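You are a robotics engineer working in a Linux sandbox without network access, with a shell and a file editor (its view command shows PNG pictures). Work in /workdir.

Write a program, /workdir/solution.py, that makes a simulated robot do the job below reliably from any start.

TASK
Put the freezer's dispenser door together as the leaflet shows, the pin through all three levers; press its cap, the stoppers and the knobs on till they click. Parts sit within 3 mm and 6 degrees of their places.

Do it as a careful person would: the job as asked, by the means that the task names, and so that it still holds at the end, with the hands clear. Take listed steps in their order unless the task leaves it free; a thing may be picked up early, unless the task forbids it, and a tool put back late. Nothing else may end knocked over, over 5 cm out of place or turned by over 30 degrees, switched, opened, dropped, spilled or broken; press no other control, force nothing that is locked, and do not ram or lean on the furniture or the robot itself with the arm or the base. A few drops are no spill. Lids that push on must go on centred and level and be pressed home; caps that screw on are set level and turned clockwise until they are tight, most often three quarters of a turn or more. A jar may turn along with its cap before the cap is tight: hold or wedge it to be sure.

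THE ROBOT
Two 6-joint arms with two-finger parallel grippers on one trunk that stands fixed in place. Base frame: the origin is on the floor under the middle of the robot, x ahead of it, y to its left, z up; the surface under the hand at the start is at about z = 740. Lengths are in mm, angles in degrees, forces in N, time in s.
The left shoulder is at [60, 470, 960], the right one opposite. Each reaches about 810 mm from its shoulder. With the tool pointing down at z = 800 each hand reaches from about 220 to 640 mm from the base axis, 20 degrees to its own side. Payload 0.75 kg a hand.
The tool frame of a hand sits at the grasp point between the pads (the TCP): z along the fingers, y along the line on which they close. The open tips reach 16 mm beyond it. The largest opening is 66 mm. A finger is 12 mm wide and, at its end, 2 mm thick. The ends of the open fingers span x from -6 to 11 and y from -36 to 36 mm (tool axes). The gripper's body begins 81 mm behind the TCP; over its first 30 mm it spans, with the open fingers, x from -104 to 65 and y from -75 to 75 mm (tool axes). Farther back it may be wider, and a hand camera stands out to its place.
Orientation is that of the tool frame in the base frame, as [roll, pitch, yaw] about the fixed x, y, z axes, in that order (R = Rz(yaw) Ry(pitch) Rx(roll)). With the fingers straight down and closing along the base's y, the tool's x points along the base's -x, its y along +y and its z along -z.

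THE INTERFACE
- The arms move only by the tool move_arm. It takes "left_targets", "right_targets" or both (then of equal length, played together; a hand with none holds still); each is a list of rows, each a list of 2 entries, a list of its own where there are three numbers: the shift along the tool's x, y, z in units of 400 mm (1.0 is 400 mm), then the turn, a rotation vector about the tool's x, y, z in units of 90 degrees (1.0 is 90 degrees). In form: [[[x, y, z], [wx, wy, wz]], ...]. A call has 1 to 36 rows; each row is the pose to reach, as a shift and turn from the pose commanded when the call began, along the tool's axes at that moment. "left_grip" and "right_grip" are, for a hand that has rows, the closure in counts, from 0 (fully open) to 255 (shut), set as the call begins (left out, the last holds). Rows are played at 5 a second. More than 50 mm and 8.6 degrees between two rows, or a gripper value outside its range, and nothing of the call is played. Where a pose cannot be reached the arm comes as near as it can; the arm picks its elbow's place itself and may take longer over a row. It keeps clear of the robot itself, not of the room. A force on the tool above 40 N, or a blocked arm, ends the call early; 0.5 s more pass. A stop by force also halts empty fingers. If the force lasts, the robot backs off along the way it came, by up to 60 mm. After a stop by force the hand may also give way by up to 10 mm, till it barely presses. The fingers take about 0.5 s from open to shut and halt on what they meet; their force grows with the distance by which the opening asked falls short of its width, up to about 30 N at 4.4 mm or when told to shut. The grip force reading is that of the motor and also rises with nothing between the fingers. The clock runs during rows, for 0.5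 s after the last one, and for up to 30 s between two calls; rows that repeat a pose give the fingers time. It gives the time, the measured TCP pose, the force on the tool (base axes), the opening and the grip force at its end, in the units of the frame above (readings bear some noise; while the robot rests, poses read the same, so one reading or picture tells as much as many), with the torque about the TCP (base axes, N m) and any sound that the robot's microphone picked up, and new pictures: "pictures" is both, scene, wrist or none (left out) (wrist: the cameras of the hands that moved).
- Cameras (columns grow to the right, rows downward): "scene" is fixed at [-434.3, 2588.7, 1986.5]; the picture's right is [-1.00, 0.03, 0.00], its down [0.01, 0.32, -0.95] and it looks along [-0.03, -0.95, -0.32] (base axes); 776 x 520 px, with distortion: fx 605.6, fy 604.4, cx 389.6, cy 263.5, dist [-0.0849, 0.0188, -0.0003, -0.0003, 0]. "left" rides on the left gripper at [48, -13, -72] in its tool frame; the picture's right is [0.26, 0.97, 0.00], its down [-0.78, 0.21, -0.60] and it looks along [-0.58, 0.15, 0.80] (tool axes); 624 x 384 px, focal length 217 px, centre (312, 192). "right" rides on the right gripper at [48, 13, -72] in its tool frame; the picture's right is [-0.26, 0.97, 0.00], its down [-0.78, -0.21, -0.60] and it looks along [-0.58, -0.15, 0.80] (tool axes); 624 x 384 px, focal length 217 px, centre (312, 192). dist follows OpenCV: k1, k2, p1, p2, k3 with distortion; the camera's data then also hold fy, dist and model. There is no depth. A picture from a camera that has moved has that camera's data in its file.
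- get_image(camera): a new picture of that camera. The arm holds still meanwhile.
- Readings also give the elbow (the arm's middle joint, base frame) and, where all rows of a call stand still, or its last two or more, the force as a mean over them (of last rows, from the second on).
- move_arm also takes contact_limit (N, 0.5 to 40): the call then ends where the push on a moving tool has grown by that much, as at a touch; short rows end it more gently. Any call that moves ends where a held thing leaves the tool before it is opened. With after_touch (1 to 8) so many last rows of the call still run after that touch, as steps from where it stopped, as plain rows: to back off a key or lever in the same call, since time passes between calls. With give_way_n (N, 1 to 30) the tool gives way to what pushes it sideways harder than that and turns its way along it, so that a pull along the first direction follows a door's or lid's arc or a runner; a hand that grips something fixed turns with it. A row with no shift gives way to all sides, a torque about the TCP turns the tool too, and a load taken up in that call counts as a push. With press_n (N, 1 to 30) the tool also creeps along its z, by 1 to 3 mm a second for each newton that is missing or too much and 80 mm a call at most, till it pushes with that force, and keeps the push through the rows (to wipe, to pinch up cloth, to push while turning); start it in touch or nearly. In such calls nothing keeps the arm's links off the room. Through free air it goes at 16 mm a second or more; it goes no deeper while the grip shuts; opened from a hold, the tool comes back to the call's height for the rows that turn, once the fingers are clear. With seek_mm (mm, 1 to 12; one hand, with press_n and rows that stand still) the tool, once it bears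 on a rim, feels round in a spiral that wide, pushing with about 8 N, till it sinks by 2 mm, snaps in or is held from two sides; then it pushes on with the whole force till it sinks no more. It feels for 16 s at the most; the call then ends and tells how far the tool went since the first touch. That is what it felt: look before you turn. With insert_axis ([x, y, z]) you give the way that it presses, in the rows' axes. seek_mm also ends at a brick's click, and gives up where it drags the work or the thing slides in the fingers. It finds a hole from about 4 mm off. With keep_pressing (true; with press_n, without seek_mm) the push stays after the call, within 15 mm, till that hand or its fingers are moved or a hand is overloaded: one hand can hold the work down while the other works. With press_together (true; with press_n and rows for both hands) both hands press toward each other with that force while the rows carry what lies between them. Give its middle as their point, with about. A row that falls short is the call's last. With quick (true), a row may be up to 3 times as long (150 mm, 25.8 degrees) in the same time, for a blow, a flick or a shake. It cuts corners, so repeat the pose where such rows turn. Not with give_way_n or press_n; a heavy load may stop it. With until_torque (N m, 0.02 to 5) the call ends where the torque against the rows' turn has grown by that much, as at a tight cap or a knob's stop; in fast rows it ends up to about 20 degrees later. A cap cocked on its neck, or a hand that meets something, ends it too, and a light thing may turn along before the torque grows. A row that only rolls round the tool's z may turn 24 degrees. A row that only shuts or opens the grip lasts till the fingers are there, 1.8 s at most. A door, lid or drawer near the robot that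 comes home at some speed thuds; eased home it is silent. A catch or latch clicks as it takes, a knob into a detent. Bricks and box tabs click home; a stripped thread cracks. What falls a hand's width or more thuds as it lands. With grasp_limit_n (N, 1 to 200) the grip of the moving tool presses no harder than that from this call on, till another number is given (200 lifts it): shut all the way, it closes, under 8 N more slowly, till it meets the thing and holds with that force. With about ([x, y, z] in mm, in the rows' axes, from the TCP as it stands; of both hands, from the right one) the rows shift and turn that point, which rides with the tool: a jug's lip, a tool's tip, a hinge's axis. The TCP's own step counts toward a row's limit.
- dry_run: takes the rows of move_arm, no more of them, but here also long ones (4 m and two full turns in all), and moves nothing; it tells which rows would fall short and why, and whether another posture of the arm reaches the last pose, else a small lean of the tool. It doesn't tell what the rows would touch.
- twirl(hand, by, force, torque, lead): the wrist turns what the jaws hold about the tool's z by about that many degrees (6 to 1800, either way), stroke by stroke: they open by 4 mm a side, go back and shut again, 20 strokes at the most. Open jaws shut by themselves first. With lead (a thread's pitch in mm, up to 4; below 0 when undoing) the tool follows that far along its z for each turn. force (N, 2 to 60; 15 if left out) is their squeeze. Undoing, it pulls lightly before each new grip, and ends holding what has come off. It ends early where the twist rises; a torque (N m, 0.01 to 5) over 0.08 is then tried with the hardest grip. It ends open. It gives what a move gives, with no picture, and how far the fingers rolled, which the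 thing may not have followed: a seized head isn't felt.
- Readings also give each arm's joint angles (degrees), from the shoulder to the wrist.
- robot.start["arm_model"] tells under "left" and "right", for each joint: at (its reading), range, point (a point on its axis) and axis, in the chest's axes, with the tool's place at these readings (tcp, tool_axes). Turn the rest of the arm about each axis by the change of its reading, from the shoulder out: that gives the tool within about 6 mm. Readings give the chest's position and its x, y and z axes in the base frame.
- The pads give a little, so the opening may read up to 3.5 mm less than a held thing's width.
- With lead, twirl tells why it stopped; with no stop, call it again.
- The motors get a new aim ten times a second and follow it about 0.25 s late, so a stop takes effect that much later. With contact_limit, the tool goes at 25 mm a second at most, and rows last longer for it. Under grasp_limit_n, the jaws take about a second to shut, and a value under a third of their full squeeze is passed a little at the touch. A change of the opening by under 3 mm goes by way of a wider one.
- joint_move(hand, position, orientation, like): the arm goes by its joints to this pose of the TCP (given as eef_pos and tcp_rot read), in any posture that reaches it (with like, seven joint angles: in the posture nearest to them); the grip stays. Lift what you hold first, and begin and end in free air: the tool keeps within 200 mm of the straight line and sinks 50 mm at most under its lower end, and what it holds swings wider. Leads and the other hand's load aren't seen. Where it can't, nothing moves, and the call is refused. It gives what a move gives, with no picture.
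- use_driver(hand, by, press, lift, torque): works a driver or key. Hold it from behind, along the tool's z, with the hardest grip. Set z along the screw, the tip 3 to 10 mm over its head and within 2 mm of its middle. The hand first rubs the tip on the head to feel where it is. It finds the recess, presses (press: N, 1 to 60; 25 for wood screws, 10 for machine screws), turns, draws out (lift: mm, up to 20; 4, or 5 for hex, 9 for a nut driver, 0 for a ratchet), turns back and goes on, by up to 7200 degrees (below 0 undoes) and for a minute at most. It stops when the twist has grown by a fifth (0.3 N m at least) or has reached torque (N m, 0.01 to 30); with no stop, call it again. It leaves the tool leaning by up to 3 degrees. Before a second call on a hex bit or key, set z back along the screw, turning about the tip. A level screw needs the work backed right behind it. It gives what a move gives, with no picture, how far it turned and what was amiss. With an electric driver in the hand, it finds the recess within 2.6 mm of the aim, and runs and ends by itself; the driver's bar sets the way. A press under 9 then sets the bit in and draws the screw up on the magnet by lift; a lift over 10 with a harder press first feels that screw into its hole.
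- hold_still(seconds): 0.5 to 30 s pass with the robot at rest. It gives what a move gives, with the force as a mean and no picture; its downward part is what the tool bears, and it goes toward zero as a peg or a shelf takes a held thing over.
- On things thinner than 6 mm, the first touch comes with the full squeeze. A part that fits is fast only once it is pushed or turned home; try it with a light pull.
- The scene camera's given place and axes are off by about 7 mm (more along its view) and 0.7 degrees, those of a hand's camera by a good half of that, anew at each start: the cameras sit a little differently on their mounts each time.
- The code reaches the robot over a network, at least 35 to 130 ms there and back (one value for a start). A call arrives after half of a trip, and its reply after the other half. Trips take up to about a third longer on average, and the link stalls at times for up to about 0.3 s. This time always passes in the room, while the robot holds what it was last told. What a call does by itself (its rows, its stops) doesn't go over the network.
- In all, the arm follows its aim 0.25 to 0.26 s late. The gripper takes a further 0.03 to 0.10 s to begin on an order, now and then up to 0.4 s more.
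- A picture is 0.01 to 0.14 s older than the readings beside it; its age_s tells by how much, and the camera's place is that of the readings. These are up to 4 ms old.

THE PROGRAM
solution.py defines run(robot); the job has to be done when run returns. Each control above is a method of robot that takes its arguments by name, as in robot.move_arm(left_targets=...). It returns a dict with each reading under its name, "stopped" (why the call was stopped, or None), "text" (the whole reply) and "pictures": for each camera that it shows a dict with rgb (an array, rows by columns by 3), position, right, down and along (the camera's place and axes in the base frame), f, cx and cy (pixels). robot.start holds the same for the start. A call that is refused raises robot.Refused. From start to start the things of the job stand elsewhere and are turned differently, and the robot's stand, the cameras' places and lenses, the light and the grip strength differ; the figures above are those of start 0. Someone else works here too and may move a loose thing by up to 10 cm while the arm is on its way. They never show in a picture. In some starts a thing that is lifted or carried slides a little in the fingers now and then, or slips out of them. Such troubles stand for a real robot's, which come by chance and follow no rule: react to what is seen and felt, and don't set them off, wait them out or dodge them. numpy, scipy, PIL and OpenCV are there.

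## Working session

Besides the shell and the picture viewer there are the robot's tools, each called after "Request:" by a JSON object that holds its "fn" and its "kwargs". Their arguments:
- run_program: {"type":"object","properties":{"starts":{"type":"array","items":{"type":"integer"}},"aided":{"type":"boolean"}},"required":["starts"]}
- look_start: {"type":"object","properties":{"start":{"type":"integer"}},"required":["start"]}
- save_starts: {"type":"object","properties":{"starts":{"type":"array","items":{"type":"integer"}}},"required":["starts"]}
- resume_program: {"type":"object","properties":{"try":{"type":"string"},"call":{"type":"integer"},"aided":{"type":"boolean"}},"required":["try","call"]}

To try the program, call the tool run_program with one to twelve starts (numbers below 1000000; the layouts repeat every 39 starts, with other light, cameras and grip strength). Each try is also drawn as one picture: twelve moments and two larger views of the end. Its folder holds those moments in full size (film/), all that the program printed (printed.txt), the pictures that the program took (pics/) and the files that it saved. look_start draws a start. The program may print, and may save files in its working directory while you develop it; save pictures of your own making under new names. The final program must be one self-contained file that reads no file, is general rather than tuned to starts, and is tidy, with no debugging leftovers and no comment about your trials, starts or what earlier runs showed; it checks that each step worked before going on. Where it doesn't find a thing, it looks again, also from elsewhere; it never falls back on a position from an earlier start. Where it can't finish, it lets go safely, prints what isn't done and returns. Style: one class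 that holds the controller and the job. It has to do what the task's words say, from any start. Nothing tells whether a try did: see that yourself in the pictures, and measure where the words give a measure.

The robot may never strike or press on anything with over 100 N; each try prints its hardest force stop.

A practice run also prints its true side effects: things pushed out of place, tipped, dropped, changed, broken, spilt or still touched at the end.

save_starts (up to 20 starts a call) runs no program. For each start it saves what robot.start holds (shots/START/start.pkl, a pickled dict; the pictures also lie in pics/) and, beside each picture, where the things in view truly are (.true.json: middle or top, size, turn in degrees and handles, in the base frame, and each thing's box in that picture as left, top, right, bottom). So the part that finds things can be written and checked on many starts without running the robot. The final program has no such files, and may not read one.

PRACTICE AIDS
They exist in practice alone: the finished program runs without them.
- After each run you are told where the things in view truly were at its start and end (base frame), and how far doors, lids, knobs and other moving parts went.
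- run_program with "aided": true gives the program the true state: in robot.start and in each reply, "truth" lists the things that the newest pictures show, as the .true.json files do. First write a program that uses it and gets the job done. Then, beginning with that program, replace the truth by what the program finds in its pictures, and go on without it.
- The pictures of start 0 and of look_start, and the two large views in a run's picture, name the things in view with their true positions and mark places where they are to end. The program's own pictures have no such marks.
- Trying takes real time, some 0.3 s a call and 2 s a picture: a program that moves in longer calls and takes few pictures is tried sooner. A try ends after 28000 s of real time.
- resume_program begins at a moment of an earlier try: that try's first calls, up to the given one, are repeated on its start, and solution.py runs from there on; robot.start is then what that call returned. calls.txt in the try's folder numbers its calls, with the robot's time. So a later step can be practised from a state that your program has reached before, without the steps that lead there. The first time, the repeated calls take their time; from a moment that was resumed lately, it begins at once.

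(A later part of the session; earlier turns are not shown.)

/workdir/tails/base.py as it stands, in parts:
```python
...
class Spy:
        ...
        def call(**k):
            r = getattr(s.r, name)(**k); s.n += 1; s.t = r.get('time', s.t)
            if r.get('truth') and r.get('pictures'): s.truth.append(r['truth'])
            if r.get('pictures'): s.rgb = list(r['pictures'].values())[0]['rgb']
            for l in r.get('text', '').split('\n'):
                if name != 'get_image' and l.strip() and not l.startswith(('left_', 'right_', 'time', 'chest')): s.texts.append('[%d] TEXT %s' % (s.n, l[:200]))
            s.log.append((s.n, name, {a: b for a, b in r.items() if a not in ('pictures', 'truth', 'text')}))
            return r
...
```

```bash
cd /workdir; free -m; cat /sys/fs/cgroup/memory.max 2>/dev/null; cat /sys/fs/cgroup/memory.events 2>/dev/null; ls runs | tail -13
for s in 52 62 66 75; do echo == $s; grep -v "joints allow" runs/019_start$s/texts.txt | grep -v "heard: snap" | cut -c1-220 | head -12; done
```

```text
               total        used        free      shared  buff/cache   available
Mem:            3984         313        3734          13         121        3671
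Swap:              0           0           0
018_start0
019_start40
019_start42
019_start43
019_start45
019_start51
019_start52
019_start62
019_start64
019_start66
019_start71
019_start72
019_start75
== 52
[339] TEXT stopped in row 1 (left hand): the held thing left the tool; the commanded pose is now the measured one
== 62
[159] TEXT stopped in row 1 (left hand): the held thing left the tool; the commanded pose is now the measured one
== 66
[128] TEXT stopped in row 7 (left hand): the held thing left the tool; the commanded pose is now the measured one
[170] TEXT stopped in row 1 (left hand): the held thing left the tool; the commanded pose is now the measured one
== 75
[101] TEXT stopped in row 1 (left hand): the held thing left the tool; the commanded pose is now the measured one
[466] TEXT left hand out of reach, approached as far as the arm can: row 4 (row 4: the arm would meet the robot's body; short by 10.0 mm and 0.0 degrees)
[467] TEXT left hand out of reach, approached as far as the arm can: row 1 (row 1: the arm would meet the robot's body; short by 3.0 mm and 1.0 degrees)
[468] TEXT left hand out of reach, approached as far as the arm can: row 1 (row 1: the arm would meet the robot's body; short by 13.0 mm and 2.0 degrees)
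[470] TEXT left hand out of reach, approached as far as the arm can: row 1 (row 1: the arm would meet the robot's body; short by 12.0 mm and 2.0 degrees)
[471] TEXT left hand out of reach, approached as far as the arm can: row 1 (row 1: the arm would meet the robot's body; short by 9.0 mm and 1.0 degrees)
[505] TEXT left hand out of reach, approached as far as the arm can: row 3 (row 3: the arm would meet the robot's body; short by 7.0 mm and 0.0 degrees)
[540] TEXT left hand out of reach, approached as far as the arm can: row 2 (row 2: the arm would meet the robot's body; short by 7.0 mm and 0.0 degrees)
[579] TEXT left hand out of reach, approached as far as the arm can: row 4 (row 4: the arm would meet the robot's body; short by 7.0 mm and 0.0 degrees)
[615] TEXT left hand out of reach, approached as far as the arm can: row 2 (row 2: the arm would meet the robot's body; short by 4.0 mm and 0.0 degrees)
```

```bash
cd /workdir && cat > ev.py <<'E'
# slides and slips: hold fits with big change, and what preceded each RECOVER
import sys,re
for run in sys.argv[1:]:
    L=open(run+'/notes.txt').read().split('\n'); print('==',run)
    for i,l in enumerate(L):
        if 'RECOVER' in l:
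            for m in L[max(0,i-3):i+1]: print('   ',m[:110])
E
python ev.py runs/019_start{52,62,66}; python ev.py runs/019_start75 | head -22; grep -E "PLAN|RELAY" runs/019_start72/notes.txt | head -9;  grep -E "PLAN|RELAY" runs/019_start42/notes.txt | tail -5
```

```text
== runs/019_start52
    [336] push 4 24.9 [-9.0, 7.9, -1.2] [-24.9  -0.5   1.2]
    [337] push 2.0 25.02 [-9.0, 9.0, -2.5] [-25.   -1.9   0.1]
    [338] push 6.0 8.42 [4.5, -8.8, 0.9] [-8.4  6.6  0.4]
    [339] RECOVER
    [675] RESULT cream knob [-0.1  0.3  0.3  0.2  0.1  0. ] True
    [675] PLAN pink left 0.24 [539.  91.] tilt 20.0 head -16.0
    [679] fit pink 0.0 86.78 0.0 [ 0. -0.  0. -0. -0. -0.]
    [679] RECOVER
== runs/019_start62
    [146] push 0 5.86 [-0.8, 0.6, 3.3] [0.5 0.4 5.9]
    [149] PLAN white left 9.21 [645.6 287.5] tilt 20.23 head -16.14
    [152] fit white 0.62 122.27 0.16 [-0.2 -0.5 -0.1  0.1  0.1 -0. ]
    [158] RECOVER
== runs/019_start66
    [120] RESULT middle valve [ 0.2 -0.1 -0.5  0.9  1.   0. ] False
    [120] PLAN white left 9.0 [496. 391.] tilt 10.0 head -16.0
    [123] fit white 0.58 105.91 3.71 [-4.3  5.3 -1.1  0.1  0.   0. ]
    [128] RECOVER
    [128] RECOVER
    [159] PLAN white left 9.0 [498. 391.] tilt 10.0 head -16.0
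    [163] fit white 0.6 102.03 3.26 [-4.2  5.  -0.9 -0.  -0.  -0. ]
    [169] RECOVER
== runs/019_start75
    [90] RESULT left valve [ 0.  -0.1 -0.3  0.3 -0.  -0. ] False
    [90] PLAN blue left 0.39 [381. 282.] tilt 20.0 head -32.0
    [93] fit blue 0.58 119.12 6.33 [ 3.8 -1.5 -2.7  0.  -0.2 -0. ]
    [100] RECOVER
    [455] push 0 5.8 [0.1, -5.6, 6.3] [-0.4 -0.8  5.8]
    [458] PLAN green left 3.33 [230.2 -53.2] tilt 19.89 head -72.16
    [462] fit green 0.68 59.94 0.49 [ 0.7 -0.8 -0.7  0.1 -0.  -0. ]
    [466] RECOVER
    [458] PLAN green left 3.33 [230.2 -53.2] tilt 19.89 head -72.16
    [462] fit green 0.68 59.94 0.49 [ 0.7 -0.8 -0.7  0.1 -0.  -0. ]
    [466] RECOVER
    [470] RECOVER
    [470] RECOVER
    [501] PLAN green left 3.12 [230. -50.] tilt 20.0 head -72.0
    [504] fit green 0.68 60.95 0.79 [ 0.5 -2.9 -0.6 -0.  -0.  -0. ]
    [505] RECOVER
    [505] RECOVER
    [536] PLAN green left 3.12 [230. -50.] tilt 20.0 head -72.0
    [539] fit green 0.67 60.0 0.98 [ 0.2 -2.3 -0.9  0.  -0.   0. ]
    [540] RECOVER
    [540] RECOVER
[53] PLAN white right 1.8 [589. -41.] tilt 30.0 head 40.0
[85] PLAN blue right 1.65 [329. 153.] tilt 30.0 head 64.0
[119] PLAN white left 9.0 [304. 329.] tilt 10.0 head -32.0
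[128] RELAY [607.4 229.6 740.1]
[136] PLAN white left 9.0 [606.6 231.2] tilt 9.62 head -23.61
[147] RELAY [607.4 229.6 740.1]
[156] PLAN white left 9.0 [607.8 229.2] tilt 10.04 head -24.3
[169] RELAY [607.4 229.6 740.1]
[179] PLAN white left 9.0 [607.1 229.7] tilt 9.9 head -24.01
[962] RELAY [ 597.1 -458.7  740.1]
[970] PLAN green right 9.78 [ 599.2 -458.8] tilt 10.46 head 0.08
[982] RELAY [ 597.1 -458.7  740.1]
[991] PLAN green right 10.07 [ 598.2 -459.6] tilt 10.15 head -0.14
[999] RELAY [ 597.1 -458.7  740.1]
```

```bash
cd /workdir && ls && wc -l src/*.py tails/*.py
```

```text
__pycache__
allp.pkl
ba0.pkl
ba0.py
build.py
cal.pkl
cal2.pkl
cov.py
crop.py
dev.py
df.py
doorfit.pkl
doorfit.py
dp.pkl
dump.py
ev.py
fake.py
ff.py
fingerfit.py
fp.pkl
fr.py
hg.pkl
hg.py
hg2.py
hg3.py
hold.py
kin0.py
kin1.py
lag.py
lay.png
lay.py
lib.py
m.png
m0.png
m1.png
m2.png
mask_left.png
mask_right.png
mont.py
mv.py
p0.txt
p1.txt
partfit.py
pics
plan0.py
plan1.py
plot.py
pt.py
runs
shots
solution.py
src
start0
sv.py
t.py
tab.py
tails
tb.py
v
vis.py
  160 src/a_geo.py
  114 src/b_shape.py
  205 src/c_parts.py
  148 src/d_see.py
  272 src/e_move.py
   23 src/f_find.py
  132 src/g_plan.py
  216 src/h_skill.py
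   69 src/i_job.py
  102 tails/base.py
   11 tails/survey.py
    5 tails/t1.py
    9 tails/t2.py
    7 tails/t3.py
 1473 total
```

```bash
cd /workdir && cat src/a_geo.py src/b_shape.py
```

```text
import itertools
from types import SimpleNamespace as Record

import cv2
import numpy as np
from scipy.spatial import ConvexHull
from scipy.spatial.transform import Rotation

# Lengths are in mm, angles in degrees, poses are 4 x 4 matrices.
HANDS = ("left", "right")
SIDE = {"left": 1, "right": -1}
TABLE = 740.0
EYE = X, Y, Z = np.eye(3)


# ---------------------------------------------------------------- poses

def norm(v):
    return np.linalg.norm(v, axis=-1)


def unit(v):
    return np.asarray(v, float) / (norm(v)[..., None] + 1e-12)


def pose(place=(0, 0, 0), turn=(0, 0, 0)):
    """The pose with this place and this rotation vector."""
    T = np.eye(4)
    T[:3, :3] = cv2.Rodrigues(np.radians(np.asarray(turn, float)))[0]
    T[:3, 3] = place
    return T


def spin(turn):
    return pose(turn=turn)


def step(six):
    return pose(six[:3], six[3:])


def offset(T):
    """The six numbers that step() turns into this pose."""
    return np.r_[T[:3, 3], Rotation.from_matrix(T[:3, :3]).as_rotvec(degrees=True)]


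def inv(T):
    back = np.eye(4)
    back[:3, :3] = T[:3, :3].T
    back[:3, 3] = -T[:3, 3] @ T[:3, :3]
    return back


def apply(T, points):
    return np.asarray(points, float) @ T[:3, :3].T + T[:3, 3]


def between(a, b):
    """The angle between two directions."""
    return np.degrees(np.arccos(np.clip(unit(a) @ unit(b), -1, 1)))


def swing(a, b):
    """The smallest rotation that takes direction a to direction b."""
    return spin(unit(np.cross(a, b)) * between(a, b))


def bearing(v):
    return np.degrees(np.arctan2(v[1], v[0]))


def leaning(place, heading, tilt):
    """A tool that points down, leaning toward the heading, with its camera underneath."""
    return pose(place, Z * heading) @ spin(Y * (180 - tilt))


def spread_about(T, deviations):
    """The covariance of a step() of a thing that is so uncertain in the frame T, which is given in its own."""
    R = T[:3, :3]
    root = np.block([[R, np.radians(np.cross(T[:3, 3], R.T).T)], [np.zeros((3, 3)), R]]) * deviations
    return root @ root.T


def read_pose(reply, hand):
    T = pose(reply[hand + "_eef_pos"])
    T[:3, :3] = Rotation.from_euler("xyz", reply[hand + "_tcp_rot"], degrees=True).as_matrix()
    return T


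def camera_pose(picture):
    axes = np.transpose([picture["right"], picture["down"], picture["along"]])
    return pose(picture["position"], Rotation.from_matrix(axes).as_rotvec(degrees=True))


# ---------------------------------------------------------------- the arm

UPPER_ARM, FOREARM, HAND = (59.55, 0, 300.0), 300.0, 199.7
JOINT_RANGE = np.array([(-170, 170), (-95, 68), (17, 165), (-165, 165), (6, 121), (-168, 168)], float)


def shoulder(hand):
    return np.array([60.0, 470.0 * SIDE[hand], 960.0])


def joint_frames(hand, q):
    """The frames of the six joints and, last, of the tool."""
    links = (shoulder(hand), (0, 0, 0), UPPER_ARM, Z * FOREARM, (0, 0, 0), (0, 0, 0))
    frames = [np.eye(4)]
    for link, axis, angle in zip(links, (Z, Y, Y, Z, Y, Z), q):
        frames.append(frames[-1] @ pose(link, axis * angle))
    return frames[1:] + [frames[-1] @ pose(Z * HAND)]


def forward(hand, q):
    return joint_frames(hand, q)[-1]


def jacobian(hand, q):
    """Shift (mm) and turn (radians) of the tool for a radian of each joint, in base axes."""
    *joints, tool = joint_frames(hand, q)
    axes = np.array([T[:3, k] for T, k in zip(joints, (2, 1, 1, 2, 1, 2))])
    return np.vstack([np.cross(axes, [tool[:3, 3] - T[:3, 3] for T in joints]).T, axes.T])


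def inverse(hand, T):
    """Joint angles for a tool pose, or for many; out of reach they are those of the stretched arm."""
    wrist = T[..., :3, 3] - T[..., :3, 2] * HAND - shoulder(hand)
    upper, crank, span = norm(UPPER_ARM), np.arctan2(UPPER_ARM[0], UPPER_ARM[2]), norm(wrist)
    bend, lift = np.arccos(np.clip([(span**2 - upper**2 - FOREARM**2) / (2 * upper * FOREARM),
                                    (span**2 + upper**2 - FOREARM**2) / (2 * upper * span)], -1, 1))
    waist, slope = np.arctan2(wrist[..., 1], wrist[..., 0]), np.arccos(wrist[..., 2] / span) - lift
    forearm = Rotation.from_euler("ZY", np.stack([waist, slope + bend], -1).reshape(-1, 2))
    M = forearm.inv().as_matrix().reshape(*span.shape, 3, 3) @ T[..., :3, :3]
    return np.degrees(np.stack([waist, slope - crank, bend + crank, np.arctan2(M[..., 1, 2], M[..., 0, 2]),
                                np.arccos(M[..., 2, 2].clip(-1, 1)), np.arctan2(M[..., 2, 1], -M[..., 2, 0])], -1))


def joint_margin(q):
    return np.minimum(q - JOINT_RANGE[:, 0], JOINT_RANGE[:, 1] - q).min(-1)


def raised(q, angle):
    """The posture with the shoulder lifted by the angle and the hand pitched back by as much."""
    lifted = q + np.array([0, -1, 0, 0, np.cos(np.radians(q[3])), 0]) * angle
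    return lifted.clip(np.minimum(JOINT_RANGE[:, 0], q), np.maximum(JOINT_RANGE[:, 1], q))


def joint_line(hand, a, b, pace):
    """Postures from a (left out) to b, with the tool's steps about pace mm long at the most."""
    turn = np.abs(b - a)
    length = norm(forward(hand, b)[:3, 3] - forward(hand, a)[:3, 3]) + 1.5 * turn[3:].sum()
    count = int(np.ceil(max(length / pace, turn.max() * 5 / pace)))
    return [a + (b - a) * (k + 1) / count for k in range(count)]


def lag_terms(q, ways):
    """A joint rests off its aim by a weighted sum of these: sag, and friction against its way; both grow with the reach."""
    upper, fore = np.radians([q[1], q[1] + q[2]])
    reach = (3 * (UPPER_ARM[0] * np.cos(upper) + UPPER_ARM[2] * np.sin(upper)) + 2 * FOREARM * np.sin(fore)) / 1000
    return np.column_stack([np.ones(6), np.full(6, reach), -ways, -ways * reach])


# ---------------------------------------------------------------- shapes

MANTLE, RIM = -2, 2


def new_shape():
    """A shape is a set of edge samples, for finding it in pictures, and of solids (boxes and rods)."""
    return Record(edges=np.zeros((0, 14)), boxes=[], rods=[])


def add_edge(shape, points, tangent, normal, arc=0.7, fillet=0, crease=False, dark=False, weight=1):
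    """An edge shows where the sight line grazes it within arc (a cosine) of its normal; a crease shows from in
    front too. A dark edge is darker inside than outside. An arc of MANTLE marks points on a turned body's axis,
    one of RIM a hole's rim."""
    columns = [np.broadcast_to(v, (len(points), 3)) for v in (points, tangent, normal)]
    columns += [np.broadcast_to(v, len(points)) for v in (arc, fillet, crease, dark, weight)]
    shape.edges = np.vstack([shape.edges, np.column_stack(columns)])


def spaced(a, b, gap):
    count = max(2, int(norm(np.subtract(b, a)) / gap))
    return a + np.outer((np.arange(count) + 0.5) / count, np.subtract(b, a))


def add_line(shape, a, b, normal, gap=3, **kind):
    add_edge(shape, spaced(a, b, gap), unit(np.subtract(b, a)), unit(normal), **kind)


def add_ring(shape, centre, axis, radius, slope, span=(0, 360), **kind):
    """A round edge; slope is its normal as (outward, along the axis)."""
    count = int(np.clip(3 * radius, 12, 36) * (span[1] - span[0]) / 360)
    angles = np.radians(span[0] + (span[1] - span[0]) * (np.arange(count) + 0.5) / count)
    out = np.outer(np.cos(angles), EYE[axis - 2]) + np.outer(np.sin(angles), EYE[axis - 1])
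    add_edge(shape, centre + out * radius, np.cross(EYE[axis], out), unit(out * slope[0] + EYE[axis] * slope[1]), **kind)


def add_lathe(shape, profile, centre=(0, 0, 0), axis=2, gap=1.5):
    """A turned body; the profile lists (radius, height) from the bottom's rim to the top's."""
    corners = np.array([(0, profile[0][1]), *profile, (0, profile[-1][1])], float)
    ways = unit(np.diff(corners, axis=0))
    normals, along = ways[:, ::-1] * (1, -1), EYE[axis]
    for k in range(1, len(corners) - 1):
        (r0, h0), (r1, h1) = corners[k], corners[k + 1]
        if h1 - h0 > 2.5:
            r, h = spaced(corners[k], corners[k + 1], gap).T
            for sign in (1, -1):
                add_edge(shape, centre + np.outer(h, along), sign * along, along * (r0 - r1) / (h1 - h0), MANTLE, r)
        if h1 > h0:
            shape.rods.append((np.array(centre, float), axis, min(r0, r1), h0 - 0.36, h1 + 0.36))
        if normals[k - 1] @ ways[k] < -0.02:
            slope = unit(normals[k - 1] + normals[k])
            arc = slope @ normals[k]
            add_ring(shape, centre + along * h0, axis, r0, slope, arc=arc, crease=arc < 0.8, weight=min(1, r0 / 7))


def add_box(shape, a, b, without=(), fillet=0, gap=3, **kind):
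    """A box between two corners; without names the faces, as (axis, sign), whose edges are left out."""
    low, high = np.minimum(a, b).astype(float), np.maximum(a, b).astype(float)
    shape.boxes.append((low, high, fillet))
    for k, u, v in itertools.product(range(3), (-1, 1), (-1, 1)):
        i, j = (k + 1) % 3, (k + 2) % 3
        if (i, u) not in without and (j, v) not in without:
            normal = EYE[i] * u + EYE[j] * v
            start = np.where(normal > 0, high - fillet, low + fillet)
            add_line(shape, start, np.where(EYE[k] > 0, high - fillet, start), normal, gap, fillet=fillet, **kind)


def outline(shape, eye):
    """Where the edges are as seen from the eye, their outward normals, which of them show and which are dark."""
    points, tangent, normal = shape.edges[:, :3], shape.edges[:, 3:6], shape.edges[:, 6:9]
    arc, radius, crease, dark = shape.edges[:, 9:13].T
    sight = eye - points
    across = sight - tangent * (sight * tangent).sum(1)[:, None]
    distance, across = norm(across) + 1e-9, unit(across)
    mantle, plain = arc == MANTLE, np.abs(arc) <= 1
    out = np.cross(tangent, across)
    out[plain] *= np.sign((out * normal).sum(1))[plain, None]
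    back = np.clip((radius - mantle * (normal * sight).sum(1)) / distance, -1, 1)[:, None]
    out = out * np.sqrt(1 - back**2) + across * back
    grazed = mantle | ((out * normal).sum(1) > arc)
    faced = (crease > 0) & ~grazed & ((across * normal).sum(1) > 0)
    out[faced & plain] = normal[faced & plain]
    return points + out * radius[:, None], out, grazed | faced, dark * (grazed | ~plain)


def hides(shape, eye, points, shrink):
    """Which of the points lie behind the shape's solids."""
    rays = points - eye
    rays[np.abs(rays) < 1e-6] = 1e-6
    hidden = np.zeros(len(points), bool)
    for low, high, fillet in shape.boxes:
        inset = shrink + 0.35 * fillet
        a, b = (low + inset - eye) / rays, (high - inset - eye) / rays
        hidden |= np.minimum(a, b).max(1).clip(0) < np.maximum(a, b).min(1).clip(max=1)
    for centre, axis, radius, h0, h1 in shape.rods:
        origin, flat = eye - centre, 1 - EYE[axis]
        square, dot = rays**2 @ flat, rays @ (origin * flat)
        root = np.sqrt(np.maximum(dot**2 - square * (origin**2 @ flat - (radius - shrink)**2), 0))
        a, b = (h0 + shrink - origin[axis]) / rays[:, axis], (h1 - shrink - origin[axis]) / rays[:, axis]
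        hidden |= (np.maximum((-dot - root) / square, np.minimum(a, b)).clip(0)
                   < np.minimum((-dot + root) / square, np.maximum(a, b)).clip(max=1))
    return hidden


def clearance(shape, points):
    """The distance of each point from the shape's solids; below 0 inside."""
    gaps = [np.abs(points - (low + high) / 2) - (high - low) / 2 for low, high, _ in shape.boxes]
    for centre, axis, radius, h0, h1 in shape.rods:
        local = points - centre
        gaps.append(np.column_stack([norm(local * (1 - EYE[axis])) - radius,
                                     np.abs(local[:, axis] - (h0 + h1) / 2) - (h1 - h0) / 2]))
    return np.min([norm(gap.clip(0)) + gap.max(1).clip(max=0) for gap in gaps], axis=0)
```

```bash
cd /workdir && cat src/c_parts.py
```

```text
# ---------------------------------------------------------------- the things

DOOR_TOP = 846.0
BORES = (55, 0, -55)
HINGE = np.array([-34.0, 0, 12])
EARS = ((-78.3, -66.5), (-43.5, -11.5), (11.5, 43.5), (66.5, 78.3))
PAD = np.array([3.4, 0, 8])
WIDE = 66.0
NUMBERS = itertools.count()


def door_shape():
    """The door in its jig; the origin is the middle bore's mouth and the ears are toward -x."""
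    door = new_shape()
    add_box(door, (-46, -100, -68), (26, 100, -1.2), [(0, 1), (2, 1)], 1.5, dark=True)
    add_box(door, (25, -121.6, -98.2), (35.1, 121.6, 0), fillet=3, dark=True)
    add_box(door, (-64.3, -149.6, -106), (59.3, 149.6, -100.7), gap=4, weight=0.5)
    door.rods += [(np.array([0, y, -50.0]), 0, 42, 35, 44) for y in (-55, 55)]
    for x, y, radius in [(0, y, 13.35) for y in BORES] + [(7.9, y, 5.35) for y in (84, -84)]:
        add_ring(door, (x, y, -1), 2, radius, (-1, 1), arc=RIM, crease=True, dark=True, weight=2)
        add_ring(door, (x, y, 0), 2, radius + 1, (-0.38, 0.92), arc=0.92, dark=-1, weight=2)
    for low, high in EARS:
        door.rods.append((HINGE, 1, 11, low, high))
        door.boxes.append((HINGE + (-11.5, low, -18), HINGE + (11.5, high, 0), 1))
        for y, side in ((low, -1), (high, 1)):
            add_edge(door, spaced(HINGE + Y * (low + 1), HINGE + Y * (high - 1), 2.3), Y * side, 0, MANTLE, 11.5)
            add_ring(door, HINGE + Y * (y - side), 1, 10.5, (1, side), (-90, 90), fillet=1, crease=True)
            add_ring(door, HINGE + Y * y, 1, 5.7, (-1, side), crease=True, weight=0.5)
            for x in (-1, 1):
                top = HINGE + (10.5 * x, y - side, 0)
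                add_line(door, top - Z * 11, top, (x, side, 0), 2.5, fillet=1, crease=True)
    for side in (-1, 1):
        add_line(door, (-44, 98.5 * side, -1.5), (25, 98.5 * side, -1.5), (0, side, 1), fillet=1.5, dark=True)
        add_box(door, (-54.8, 101 * side, -100.7), (21.6, 109.8 * side, -47.5), [(2, -1)], crease=True)
        add_box(door, (-54.8, 78 * side, -100.7), (-47.1, 101 * side, -47.5), [(2, -1), (1, side)], crease=True)
    return door


def turned_shape(*profile, gap=1.5):
    shape = new_shape()
    add_lathe(shape, profile, gap=gap)
    return shape


def lever_shape():
    """The origin lies under the hub's axis and the fork points along x."""
    lever = new_shape()
    add_lathe(lever, [(6, 24), (6, 75), (4, 75), (4, 89), (3, 90)], centre=(8, 0, 0))
    add_box(lever, (0, -11, 0), (18, 11, 24), [(0, -1)], 0.5, 2.4, crease=True)
    add_box(lever, (18, -11, 0), (29, 11, 8), [(0, -1), (0, 1)], 0.3, 2, crease=True)
    add_line(lever, (29, -5.6, 8), (29, 5.6, 8), (1, 0, 1), 2, crease=True)
    lever.rods.append((Z * 12, 1, 12, -11, 11))
    for side in (-1, 1):
        add_edge(lever, spaced((0, -11, 12), (0, 11, 12), 2), Y * side, 0, MANTLE, 12)
        add_ring(lever, (0, 10.5 * side, 12), 1, 11.5, (1, side), (180, 360), fillet=0.5, crease=True)
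        add_ring(lever, (0, 11 * side, 12), 1, 6, (-1, side), crease=True)
        add_box(lever, (29, 5.6 * side, 0), (40, 11 * side, 8), [(0, -1), (0, 1)], 0.3, 1.5, crease=True)
        for z, up in ((8, 1), (0, -1)):
            add_line(lever, (40, 5.6 * side, z), (44, 7.5 * side, z), (0.4, -side, up), 1.4, crease=True)
            add_line(lever, (40, 11 * side, z), (44, 9 * side, z), (0.4, side, up), 1.4, crease=True)
    return lever


def block_shape(*corners):
    shape = new_shape()
    for low, high in zip(corners[::2], corners[1::2]):
        add_box(shape, low, high)
    return shape


def finger_shape(opening):
    """The edges of both fingers' blades, in the tool's frame."""
    shape = new_shape()
    for side in (-1, 1):
        far, near, heel, far_root, near_root, heel_root = (np.array([
            (-1.5, 0, 16), (8.3, 0, 16), (8.3, 1.7, 16), (-20.8, 5.3, -38), (17.5, 2.4, -28.2), (15.5, 17.3, -19.4)])
            + Y * opening / 2) * (1, side, 1)
        inner, back, front, outer = -Y * side, unit((-1, 0, 0.3)), unit((1, 0, 0.21)), unit((0, side, 0.44))
        for a, b, one, other in ((far, far_root, inner, back), (near, near_root, inner, front), (far, near, inner, Z),
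                                 (heel, heel_root, front, outer), (near, heel, front, Z)):
            add_line(shape, a, b, one + other, 1.4, arc=unit(one + other) @ one, dark=True)
    return shape


def finger_hulls(mount, opening):
    """Corner points whose convex hulls enclose the fingers, in the camera's frame."""
    blade = [(-1.8, 0, 16), (-1.8, 2, 16), (8.4, 0, 16), (8.4, 2, 16),
             (-22, 5.5, -43), (-22, 28.5, -43), (20.6, 3, -43), (20.6, 28.5, -43)]
    root = [(x, y, z) for y in (3, 29) for x, z in ((-22, -43), (-30, -56), (-30, -68), (18, -64), (26, -61),
                                                    (29.3, -53), (26, -45), (18, -42))]
    return [apply(inv(mount), (hull + Y * opening / 2) * (1, side, 1)) for side in (-1, 1) for hull in (blade, root)]


def hand_cloud(mount, opening):
    """Points all over the gripper, its camera and the wrist."""
    points = [cloud(GRIPPER, 13), apply(mount, cloud(block_shape((-9, -10.5, -16), (9, 10.5, 1))))]
    tip = np.array([(-3, 0, 16), (-3, 2, 16), (8.4, 2, 16), (8.4, 0, 16)])
    knuckle = np.array([(-33, 7, -53), (-33, 29, -53), (23, 29, -53), (23, 3, -53)])
    finger = [tip + share * (knuckle - tip) for share in np.linspace(0, 1, 10)]
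    finger += [[(28, y, -47), (18, y, -68), (-26, y, -68)] for y in (3, 16, 29)]
    return np.vstack(points + [(np.vstack(finger) + Y * opening / 2) * (1, side, 1) for side in (-1, 1)])


def cloud(shape, gap=10):
    """Points all over the shape's solids."""
    points = []
    for low, high, _ in shape.boxes:
        grid = np.array(list(itertools.product(*(np.linspace(a, b, int((b - a) / gap) + 2) for a, b in zip(low, high)))))
        points += list(grid[((grid == low) | (grid == high)).any(1)])
    for centre, axis, radius, h0, h1 in shape.rods:
        points += [centre + EYE[axis] * h + radius * (EYE[axis - 2] * np.cos(a) + EYE[axis - 1] * np.sin(a))
                   for h in np.linspace(h0, h1, int((h1 - h0) / gap) + 2) for a in np.arange(8) * np.pi / 4]
    return np.array(points)


def new_thing(shape, T, kind=None, colour=None):
    """Something on the table; seat is its place on the door once it is there."""
    points = cloud(shape, 50)
    return Record(number=next(NUMBERS), shape=shape, pose=T, kind=kind, colour=colour, seat=None,
                  middle=(points.min(0) + points.max(0)) / 2, half=np.ptp(points, axis=0) / 2)


def room(points, allowance, things):
    """The least distance, with each point's allowance, of the points from the table and the things; 25 at most."""
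    allowance = np.broadcast_to(allowance, len(points))
    least = min(25, (points[:, 2] + allowance).min() - TABLE)
    low, high = points.min(0), points.max(0)
    for thing in things:
        middle = apply(thing.pose, thing.middle)
        if norm(middle - middle.clip(low, high)) - norm(thing.half) + allowance.min() < least:
            local = apply(inv(thing.pose), points)
            near = (np.abs(local - thing.middle) - thing.half).max(1) + allowance < least
            if near.any():
                least = min(least, (clearance(thing.shape, local[near]) + allowance[near]).min())
    return least


def new_kind(shape, width, grips, travel, force, way=-Z, axis=0, tilts=range(0, 71, 10), leans=(0,), short=0, hands=HANDS,
             clicks=False):
    """A kind of part. It is gripped where it is width thick, on an upright line at x = axis; a grip is a height and how
    near to the fingertips it lies. One of these hands pushes it by travel along way, after it first meets its place, with
    this force at the most, and lets go of it so much short of its seat. The nose goes first, the crown last."""
    headings = np.array([spin(Z * angle) for angle in range(0, 360, 8)])
    grasps, holds, costs = [], [], []
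    for grip, tilt, lean, heading in itertools.product(grips, tilts, leans, headings if axis else [np.eye(4)]):
        centre, tool = pose((axis, 0, grip[0])) @ heading, spin(Y * (180 - tilt)) @ pose((-PAD[0], 0, grip[1] - 16))
        grasps.append(centre @ spin(X * lean) @ tool)
        holds.append(centre @ tool)
        costs.append(((tilt - tilts[1]) / 22)**2 + abs(lean) / 2.5 + 4 * grips.index(grip))
    points = cloud(shape)
    nose, crown = (points[np.isclose(points @ way, end(points @ way))].mean(0) for end in (np.max, np.min))
    return Record(shape=shape, cloud=points, width=width, travel=travel, force=force, way=way, short=short, hands=hands,
                  clicks=clicks, costs=np.array(costs), grasps=np.array(grasps), holds=np.array(holds),
                  turns=headings[:1] if axis else headings, nose=nose, crown=pose(crown) @ swing(Z, -way))


def open_width(kind, T):
    """How wide to open round a standing part with the tool at T."""
    return kind.width + 12 + 10 * abs(T[2, 1])


def tightness(gap):
    return (max(0, 12 - gap) / 3)**2 if gap > 1 else np.inf


LEANS = (0, -15, 15, -28, 28)
DOOR = door_shape()
GRIPPER = block_shape((-24, -75, -108), (21, 75, -79), (21, -20, -112), (32, 20, -78),
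                      (-106, -23, -140), (-25, 23, -94), (-33, -36, -225), (33, 36, -108))
WHOLE_HAND = block_shape((-33, -75, -225), (62, 75, -45), (-106, -23, -140), (-33, 23, -94), (-20, -30, -45), (20, 30, 10))
PRESSES = np.array([spin(Z * turn) @ spin(Y * (180 - tilt)) @ pose((-8 if tilt else -PAD[0], 0, -16))
                    for turn in range(0, 360, 15) for tilt in range(0, 61, 12)])
LEAFLET = block_shape((0, -210, 0), (30, 210, 297))
BINDER = block_shape((0, -39, 0), (285, 39, 318))
HOLDER = block_shape((-18, -52, 0), (18, 52, 26))
CRADLE = block_shape((-18, -72, 0), (18, 72, 7), (-15, -56, 0), (15, -44, 28), (-15, 44, 0), (15, 56, 28))
VALVE = new_kind(turned_shape((11.5, 0), (13, 1.5), (13, 61), (5, 61), (5, 74), (12, 74), (12, 87.3), (11.3, 88), gap=2.5),
                 24, [(82, 8)], 62, 12)
STOPPER = new_kind(turned_shape((3.7, 0), (5, 1.3), (5, 30), (9, 30), (9, 46.8), (7.8, 48)),
                   18, [(42, 8), (44.5, 4)], 30, 28, leans=LEANS, clicks=True)
LEVER = new_kind(lever_shape(), 12, [(42, 8), (64, 8)], 56, 6, way=X, axis=8, short=1.8)
PIN = new_kind(turned_shape((1.5, 0), (4, 6), (4, 172), (10, 172), (10, 195), (9, 196), gap=3),
               8, [(125, 10), (125, 4)], 104, 20, tilts=(80, 70, 60, 50), short=68, hands=("right",))
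CAP = new_kind(turned_shape((9.3, 0), (10, 0.7), (10, 23.2), (9.2, 24)),
               20, [(15, 8), (20, 4)], 15, 24, leans=LEANS, hands=("left",), clicks=True)
KNOB = new_kind(turned_shape((10.5, 0), (11.3, 1), (11.3, 15), (12.5, 30), (11.5, 38.6), (6.6, 42)),
                25, [(30, 8), (33, 4)], 15, 28, leans=LEANS, clicks=True)


def leaflet_steps():
    """The leaflet's steps, each with its part's place on the door and, if it sits on another part, that one's step."""
    def new_step(name, kind, colour, seat, base=None):
        return Record(name=name, kind=kind, colour=colour, seat=seat, base=base, part=None, clicked=False, done=False)

    places = list(zip(("left", "middle", "right"), BORES))
    valves = [new_step(where + " valve", VALVE, "white" if y else "blue", pose((0, y, -62))) for where, y in places]
    stoppers = [new_step(side + " stopper", STOPPER, "red", pose((8, 84 * SIDE[side], -30))) for side in HANDS]
    levers = [new_step(where + " lever", LEVER, "steel", pose((HINGE[0], y, 0))) for where, y in places]
    pin = new_step("pin", PIN, "steel", pose(HINGE + Y * 93.5, X * 90))
    cap = new_step("cap", CAP, "green", pose(HINGE + Y * 78.5, X * -90), pin)
    knobs = [new_step(colour + " knob", KNOB, colour, lever.seat @ pose((8, 0, 75)), lever)
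             for colour, lever in zip(("cream", "pink", "brown"), levers)]
    return valves + stoppers + levers + [pin, cap] + knobs
```

```bash
cd /workdir && cat src/d_see.py
```

```text
# ---------------------------------------------------------------- pictures

def new_view(picture, camera, fingers=()):
    """A picture made ready for edge fitting, with the camera's pose and the hulls of the fingers, in its frame."""
    image = cv2.GaussianBlur(picture["rgb"].astype(np.float32), (0, 0), 0.7)
    view = Record(image=image, camera=camera, f=picture["f"], centre=np.array([picture["cx"], picture["cy"]]) - 0.5,
                  dx=cv2.Sobel(image, -1, 1, 0, ksize=1) / 2, dy=cv2.Sobel(image, -1, 0, 1, ksize=1) / 2,
                  fingers=[ConvexHull(hull).equations for hull in fingers], field=None)
    mask = np.zeros(image.shape[:2], np.uint8)
    for hull in fingers:
        corners = project(view, np.maximum(hull, (-np.inf, -np.inf, 2)))
        cv2.fillConvexPoly(mask, cv2.convexHull(corners.round().astype(np.int32)), 1)
    view.mask = cv2.dilate(mask, np.ones((7, 7), np.uint8)) > 0
    return view


def project(view, points):
    """The pixels of points given in the camera's frame."""
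    return points[..., :2] / np.maximum(points[..., 2:], 1e-3) * view.f + view.centre


def uncovered(view, points):
    """Which of the points, given in the camera's frame, are in the picture and not behind the fingers."""
    column, row = project(view, points).clip(-1, 9999).round().astype(int).T
    height, width = view.mask.shape
    inside = (column > 2) & (column < width - 3) & (row > 2) & (row < height - 3) & (points[:, 2] > 15)
    masked = view.mask[row * inside, column * inside]
    close = np.flatnonzero(masked & (points[:, 2] < 100))
    masked[close] = False
    for planes in view.fingers:
        slopes = points[close] @ planes[:, :3].T + 1e-9
        crossings = -planes[:, 3] / slopes
        masked[close] |= np.where(slopes < 0, crossings, 0).max(1) < np.where(slopes > 0, crossings, 1).min(1).clip(max=1)
    return inside & ~masked


def sample(image, pixels, how=cv2.INTER_LINEAR):
    return cv2.remap(image, pixels.astype(np.float32), None, how, borderMode=cv2.BORDER_REPLICATE)


def visible(view, shape, T, others=()):
    """The shape's edge samples that show in the view, with how their pixels move under a step() of the shape."""
    seen = inv(view.camera) @ T
    eye = inv(seen)[:3, 3]
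    points, out, shows, dark = outline(shape, eye)
    local = apply(seen, points)
    index = np.flatnonzero(shows & uncovered(view, local))
    index = index[~hides(shape, eye, points[index], 0.35)]
    for other, where in others:
        back = inv(where) @ view.camera
        index = index[~hides(other, back[:3, 3], apply(back, local[index]), -0.5)]
    local, points = local[index], points[index]
    depth = local[:, 2, None, None]
    shift = view.f / depth * (seen[:2, :3] - local[:, :2, None] / depth * seen[2, :3])
    tangent = np.einsum("nij,nj->ni", shift, shape.edges[index, 3:6])
    normal = unit(tangent)[:, ::-1] * (1, -1)
    normal[np.einsum("ni,nij,nj->n", normal, shift, out[index]) < 0] *= -1
    return Record(index=index, pixel=project(view, local), normal=normal, dark=dark[index],
                  weight=shape.edges[index, 13] * np.minimum(1, norm(tangent)),
                  motion=np.concatenate([shift, np.radians(np.cross(points[:, None], shift))], axis=2))


def edge_strength(across, along, image):
    """Near 1 for a clear edge of the direction asked for, near 0 for none."""
    contrast = np.maximum(norm(across) - 1.5 * norm(along) - 1, 0) / (0.5 * image.mean(-1) + 25)
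    return contrast / (contrast + 0.12)


def match_edges(view, edges, sigma):
    """For each edge sample, how far along its normal the picture's edge lies and how sure that is."""
    reach = int(2.5 * sigma + 1)
    steps = np.arange(-reach - 0.5, reach + 0.6, 0.5)
    pixels = edges.pixel[:, None] + steps[:, None] * edges.normal[:, None]
    dx, dy, image = (sample(layer, pixels, cv2.INTER_CUBIC) for layer in (view.dx, view.dy, view.image))
    nx, ny = edges.normal.T[..., None, None]
    across = dx * nx + dy * ny
    strength = edge_strength(across, dy * nx - dx * ny, image) * (across.sum(2) * edges.dark[:, None] >= 0)
    size = norm(across)
    before, here, after = size[:, :-2], size[:, 1:-1], size[:, 2:]
    miss = steps[1:-1] + (0.25 * (before - after) / np.minimum(before - 2 * here + after, -1e-6)).clip(-0.5, 0.5)
    weight = strength[:, 1:-1] * (here >= before) * (here > after) * np.exp(-miss**2 / (2 * sigma**2))
    total = weight.sum(1)
    return (weight * miss).sum(1) / (total + 1e-9), total / (total + 0.25)


def refine(views, shape, T, guess, prior, others=(), sigmas=(2.5, 2, 1.5, 1.2, 1, 0.8, 0.7, 0.7)):
    """Moves the pose T until the shape's edges lie on those of the views; prior is what is known about the guess."""
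    for sigma in sigmas:
        information, pull, found, total = np.zeros((6, 6)), np.zeros(6), 0.0, 0.0
        for view in views:
            edges = visible(view, shape, T, others)
            if len(edges.index):
                miss, sure = match_edges(view, edges, sigma)
                rows = np.einsum("ni,nij->nj", edges.normal, edges.motion)
                weight = sure * edges.weight / 2
                information += rows.T @ (rows * weight[:, None])
                pull += rows.T @ (weight * miss)
                found, total = found + sure @ edges.weight, total + edges.weight.sum()
        T = T @ step(np.linalg.solve(information + prior, pull + prior @ offset(inv(T) @ guess)))
    moved = offset(inv(guess) @ T)
    return Record(pose=T, information=information, score=found / (total + 5), seen=total, surprise=moved @ prior @ moved)


def edge_field(view):
    """Blurred edge strength for sixteen directions of the step from dark to light, for rough searches."""
    if view.field is None:
        layers = []
        for angle in np.radians(np.arange(16) * 22.5):
            across = view.dx * float(np.cos(angle)) + view.dy * float(np.sin(angle))
            along = view.dy * float(np.cos(angle)) - view.dx * float(np.sin(angle))
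            strength = edge_strength(across, along, view.image) * (across.sum(2) > 0)
            layers.append(cv2.GaussianBlur(cv2.dilate(strength, np.ones((3, 3))), (0, 0), 1.5))
        view.field = (np.array(layers) * 255).astype(np.uint8)
    return view.field


def locate(views, shape, guess, spread, others=(), tries=4):
    """The pose near the guess (spread: covariance, or six deviations) in which the shape best fits the views."""
    covariance = np.diag(np.square(spread, dtype=float)) if np.ndim(spread) == 1 else spread
    prior, root = np.linalg.inv(covariance), np.linalg.cholesky(covariance)
    random, starts = np.random.default_rng(0), []

    def merit(about, steps):
        total, weights = np.zeros(len(steps)), 1e-9
        for view in views:
            edges = visible(view, shape, about, others)
            some = slice(None, None, len(edges.index) // 160 + 1)
            field = edge_field(view)
            column, row = (edges.pixel[some, :, None] + edges.motion[some] @ steps.T).round().astype(int).swapaxes(0, 1)
            at = row.clip(0, field.shape[1] - 1), column.clip(0, field.shape[2] - 1)
            way = np.round(bearing(edges.normal[some].T) / 22.5).astype(int)[:, None]
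            values = np.maximum(field[(way % 16, *at)], field[((way + 8) % 16, *at)] * (edges.dark[some, None] == 0))
            total, weights = total + edges.weight[some] @ values / 255, weights + edges.weight[some].sum()
        return total / weights

    if tries:
        steps = 1.3 * random.standard_normal((4000, 6)) @ root.T
        for share in (0.4, 0.2, 0.1):
            best = steps[np.argsort(-merit(guess, steps))[:60]]
            steps = np.vstack([best, best.repeat(30, 0) + share * random.standard_normal((1800, 6)) @ root.T])
        steps = steps[np.argsort(-merit(guess, steps))]
        while len(steps) and len(starts) < tries:
            starts.append(guess @ step(steps[0]))
            steps = steps[norm(np.linalg.solve(root, (steps - steps[0]).T).T) > 1]
    fits = [refine(views, shape, T, guess, prior, others) for T in [guess] + starts]
    return max(fits, key=lambda fit: fit.score - 0.003 * fit.surprise)
```

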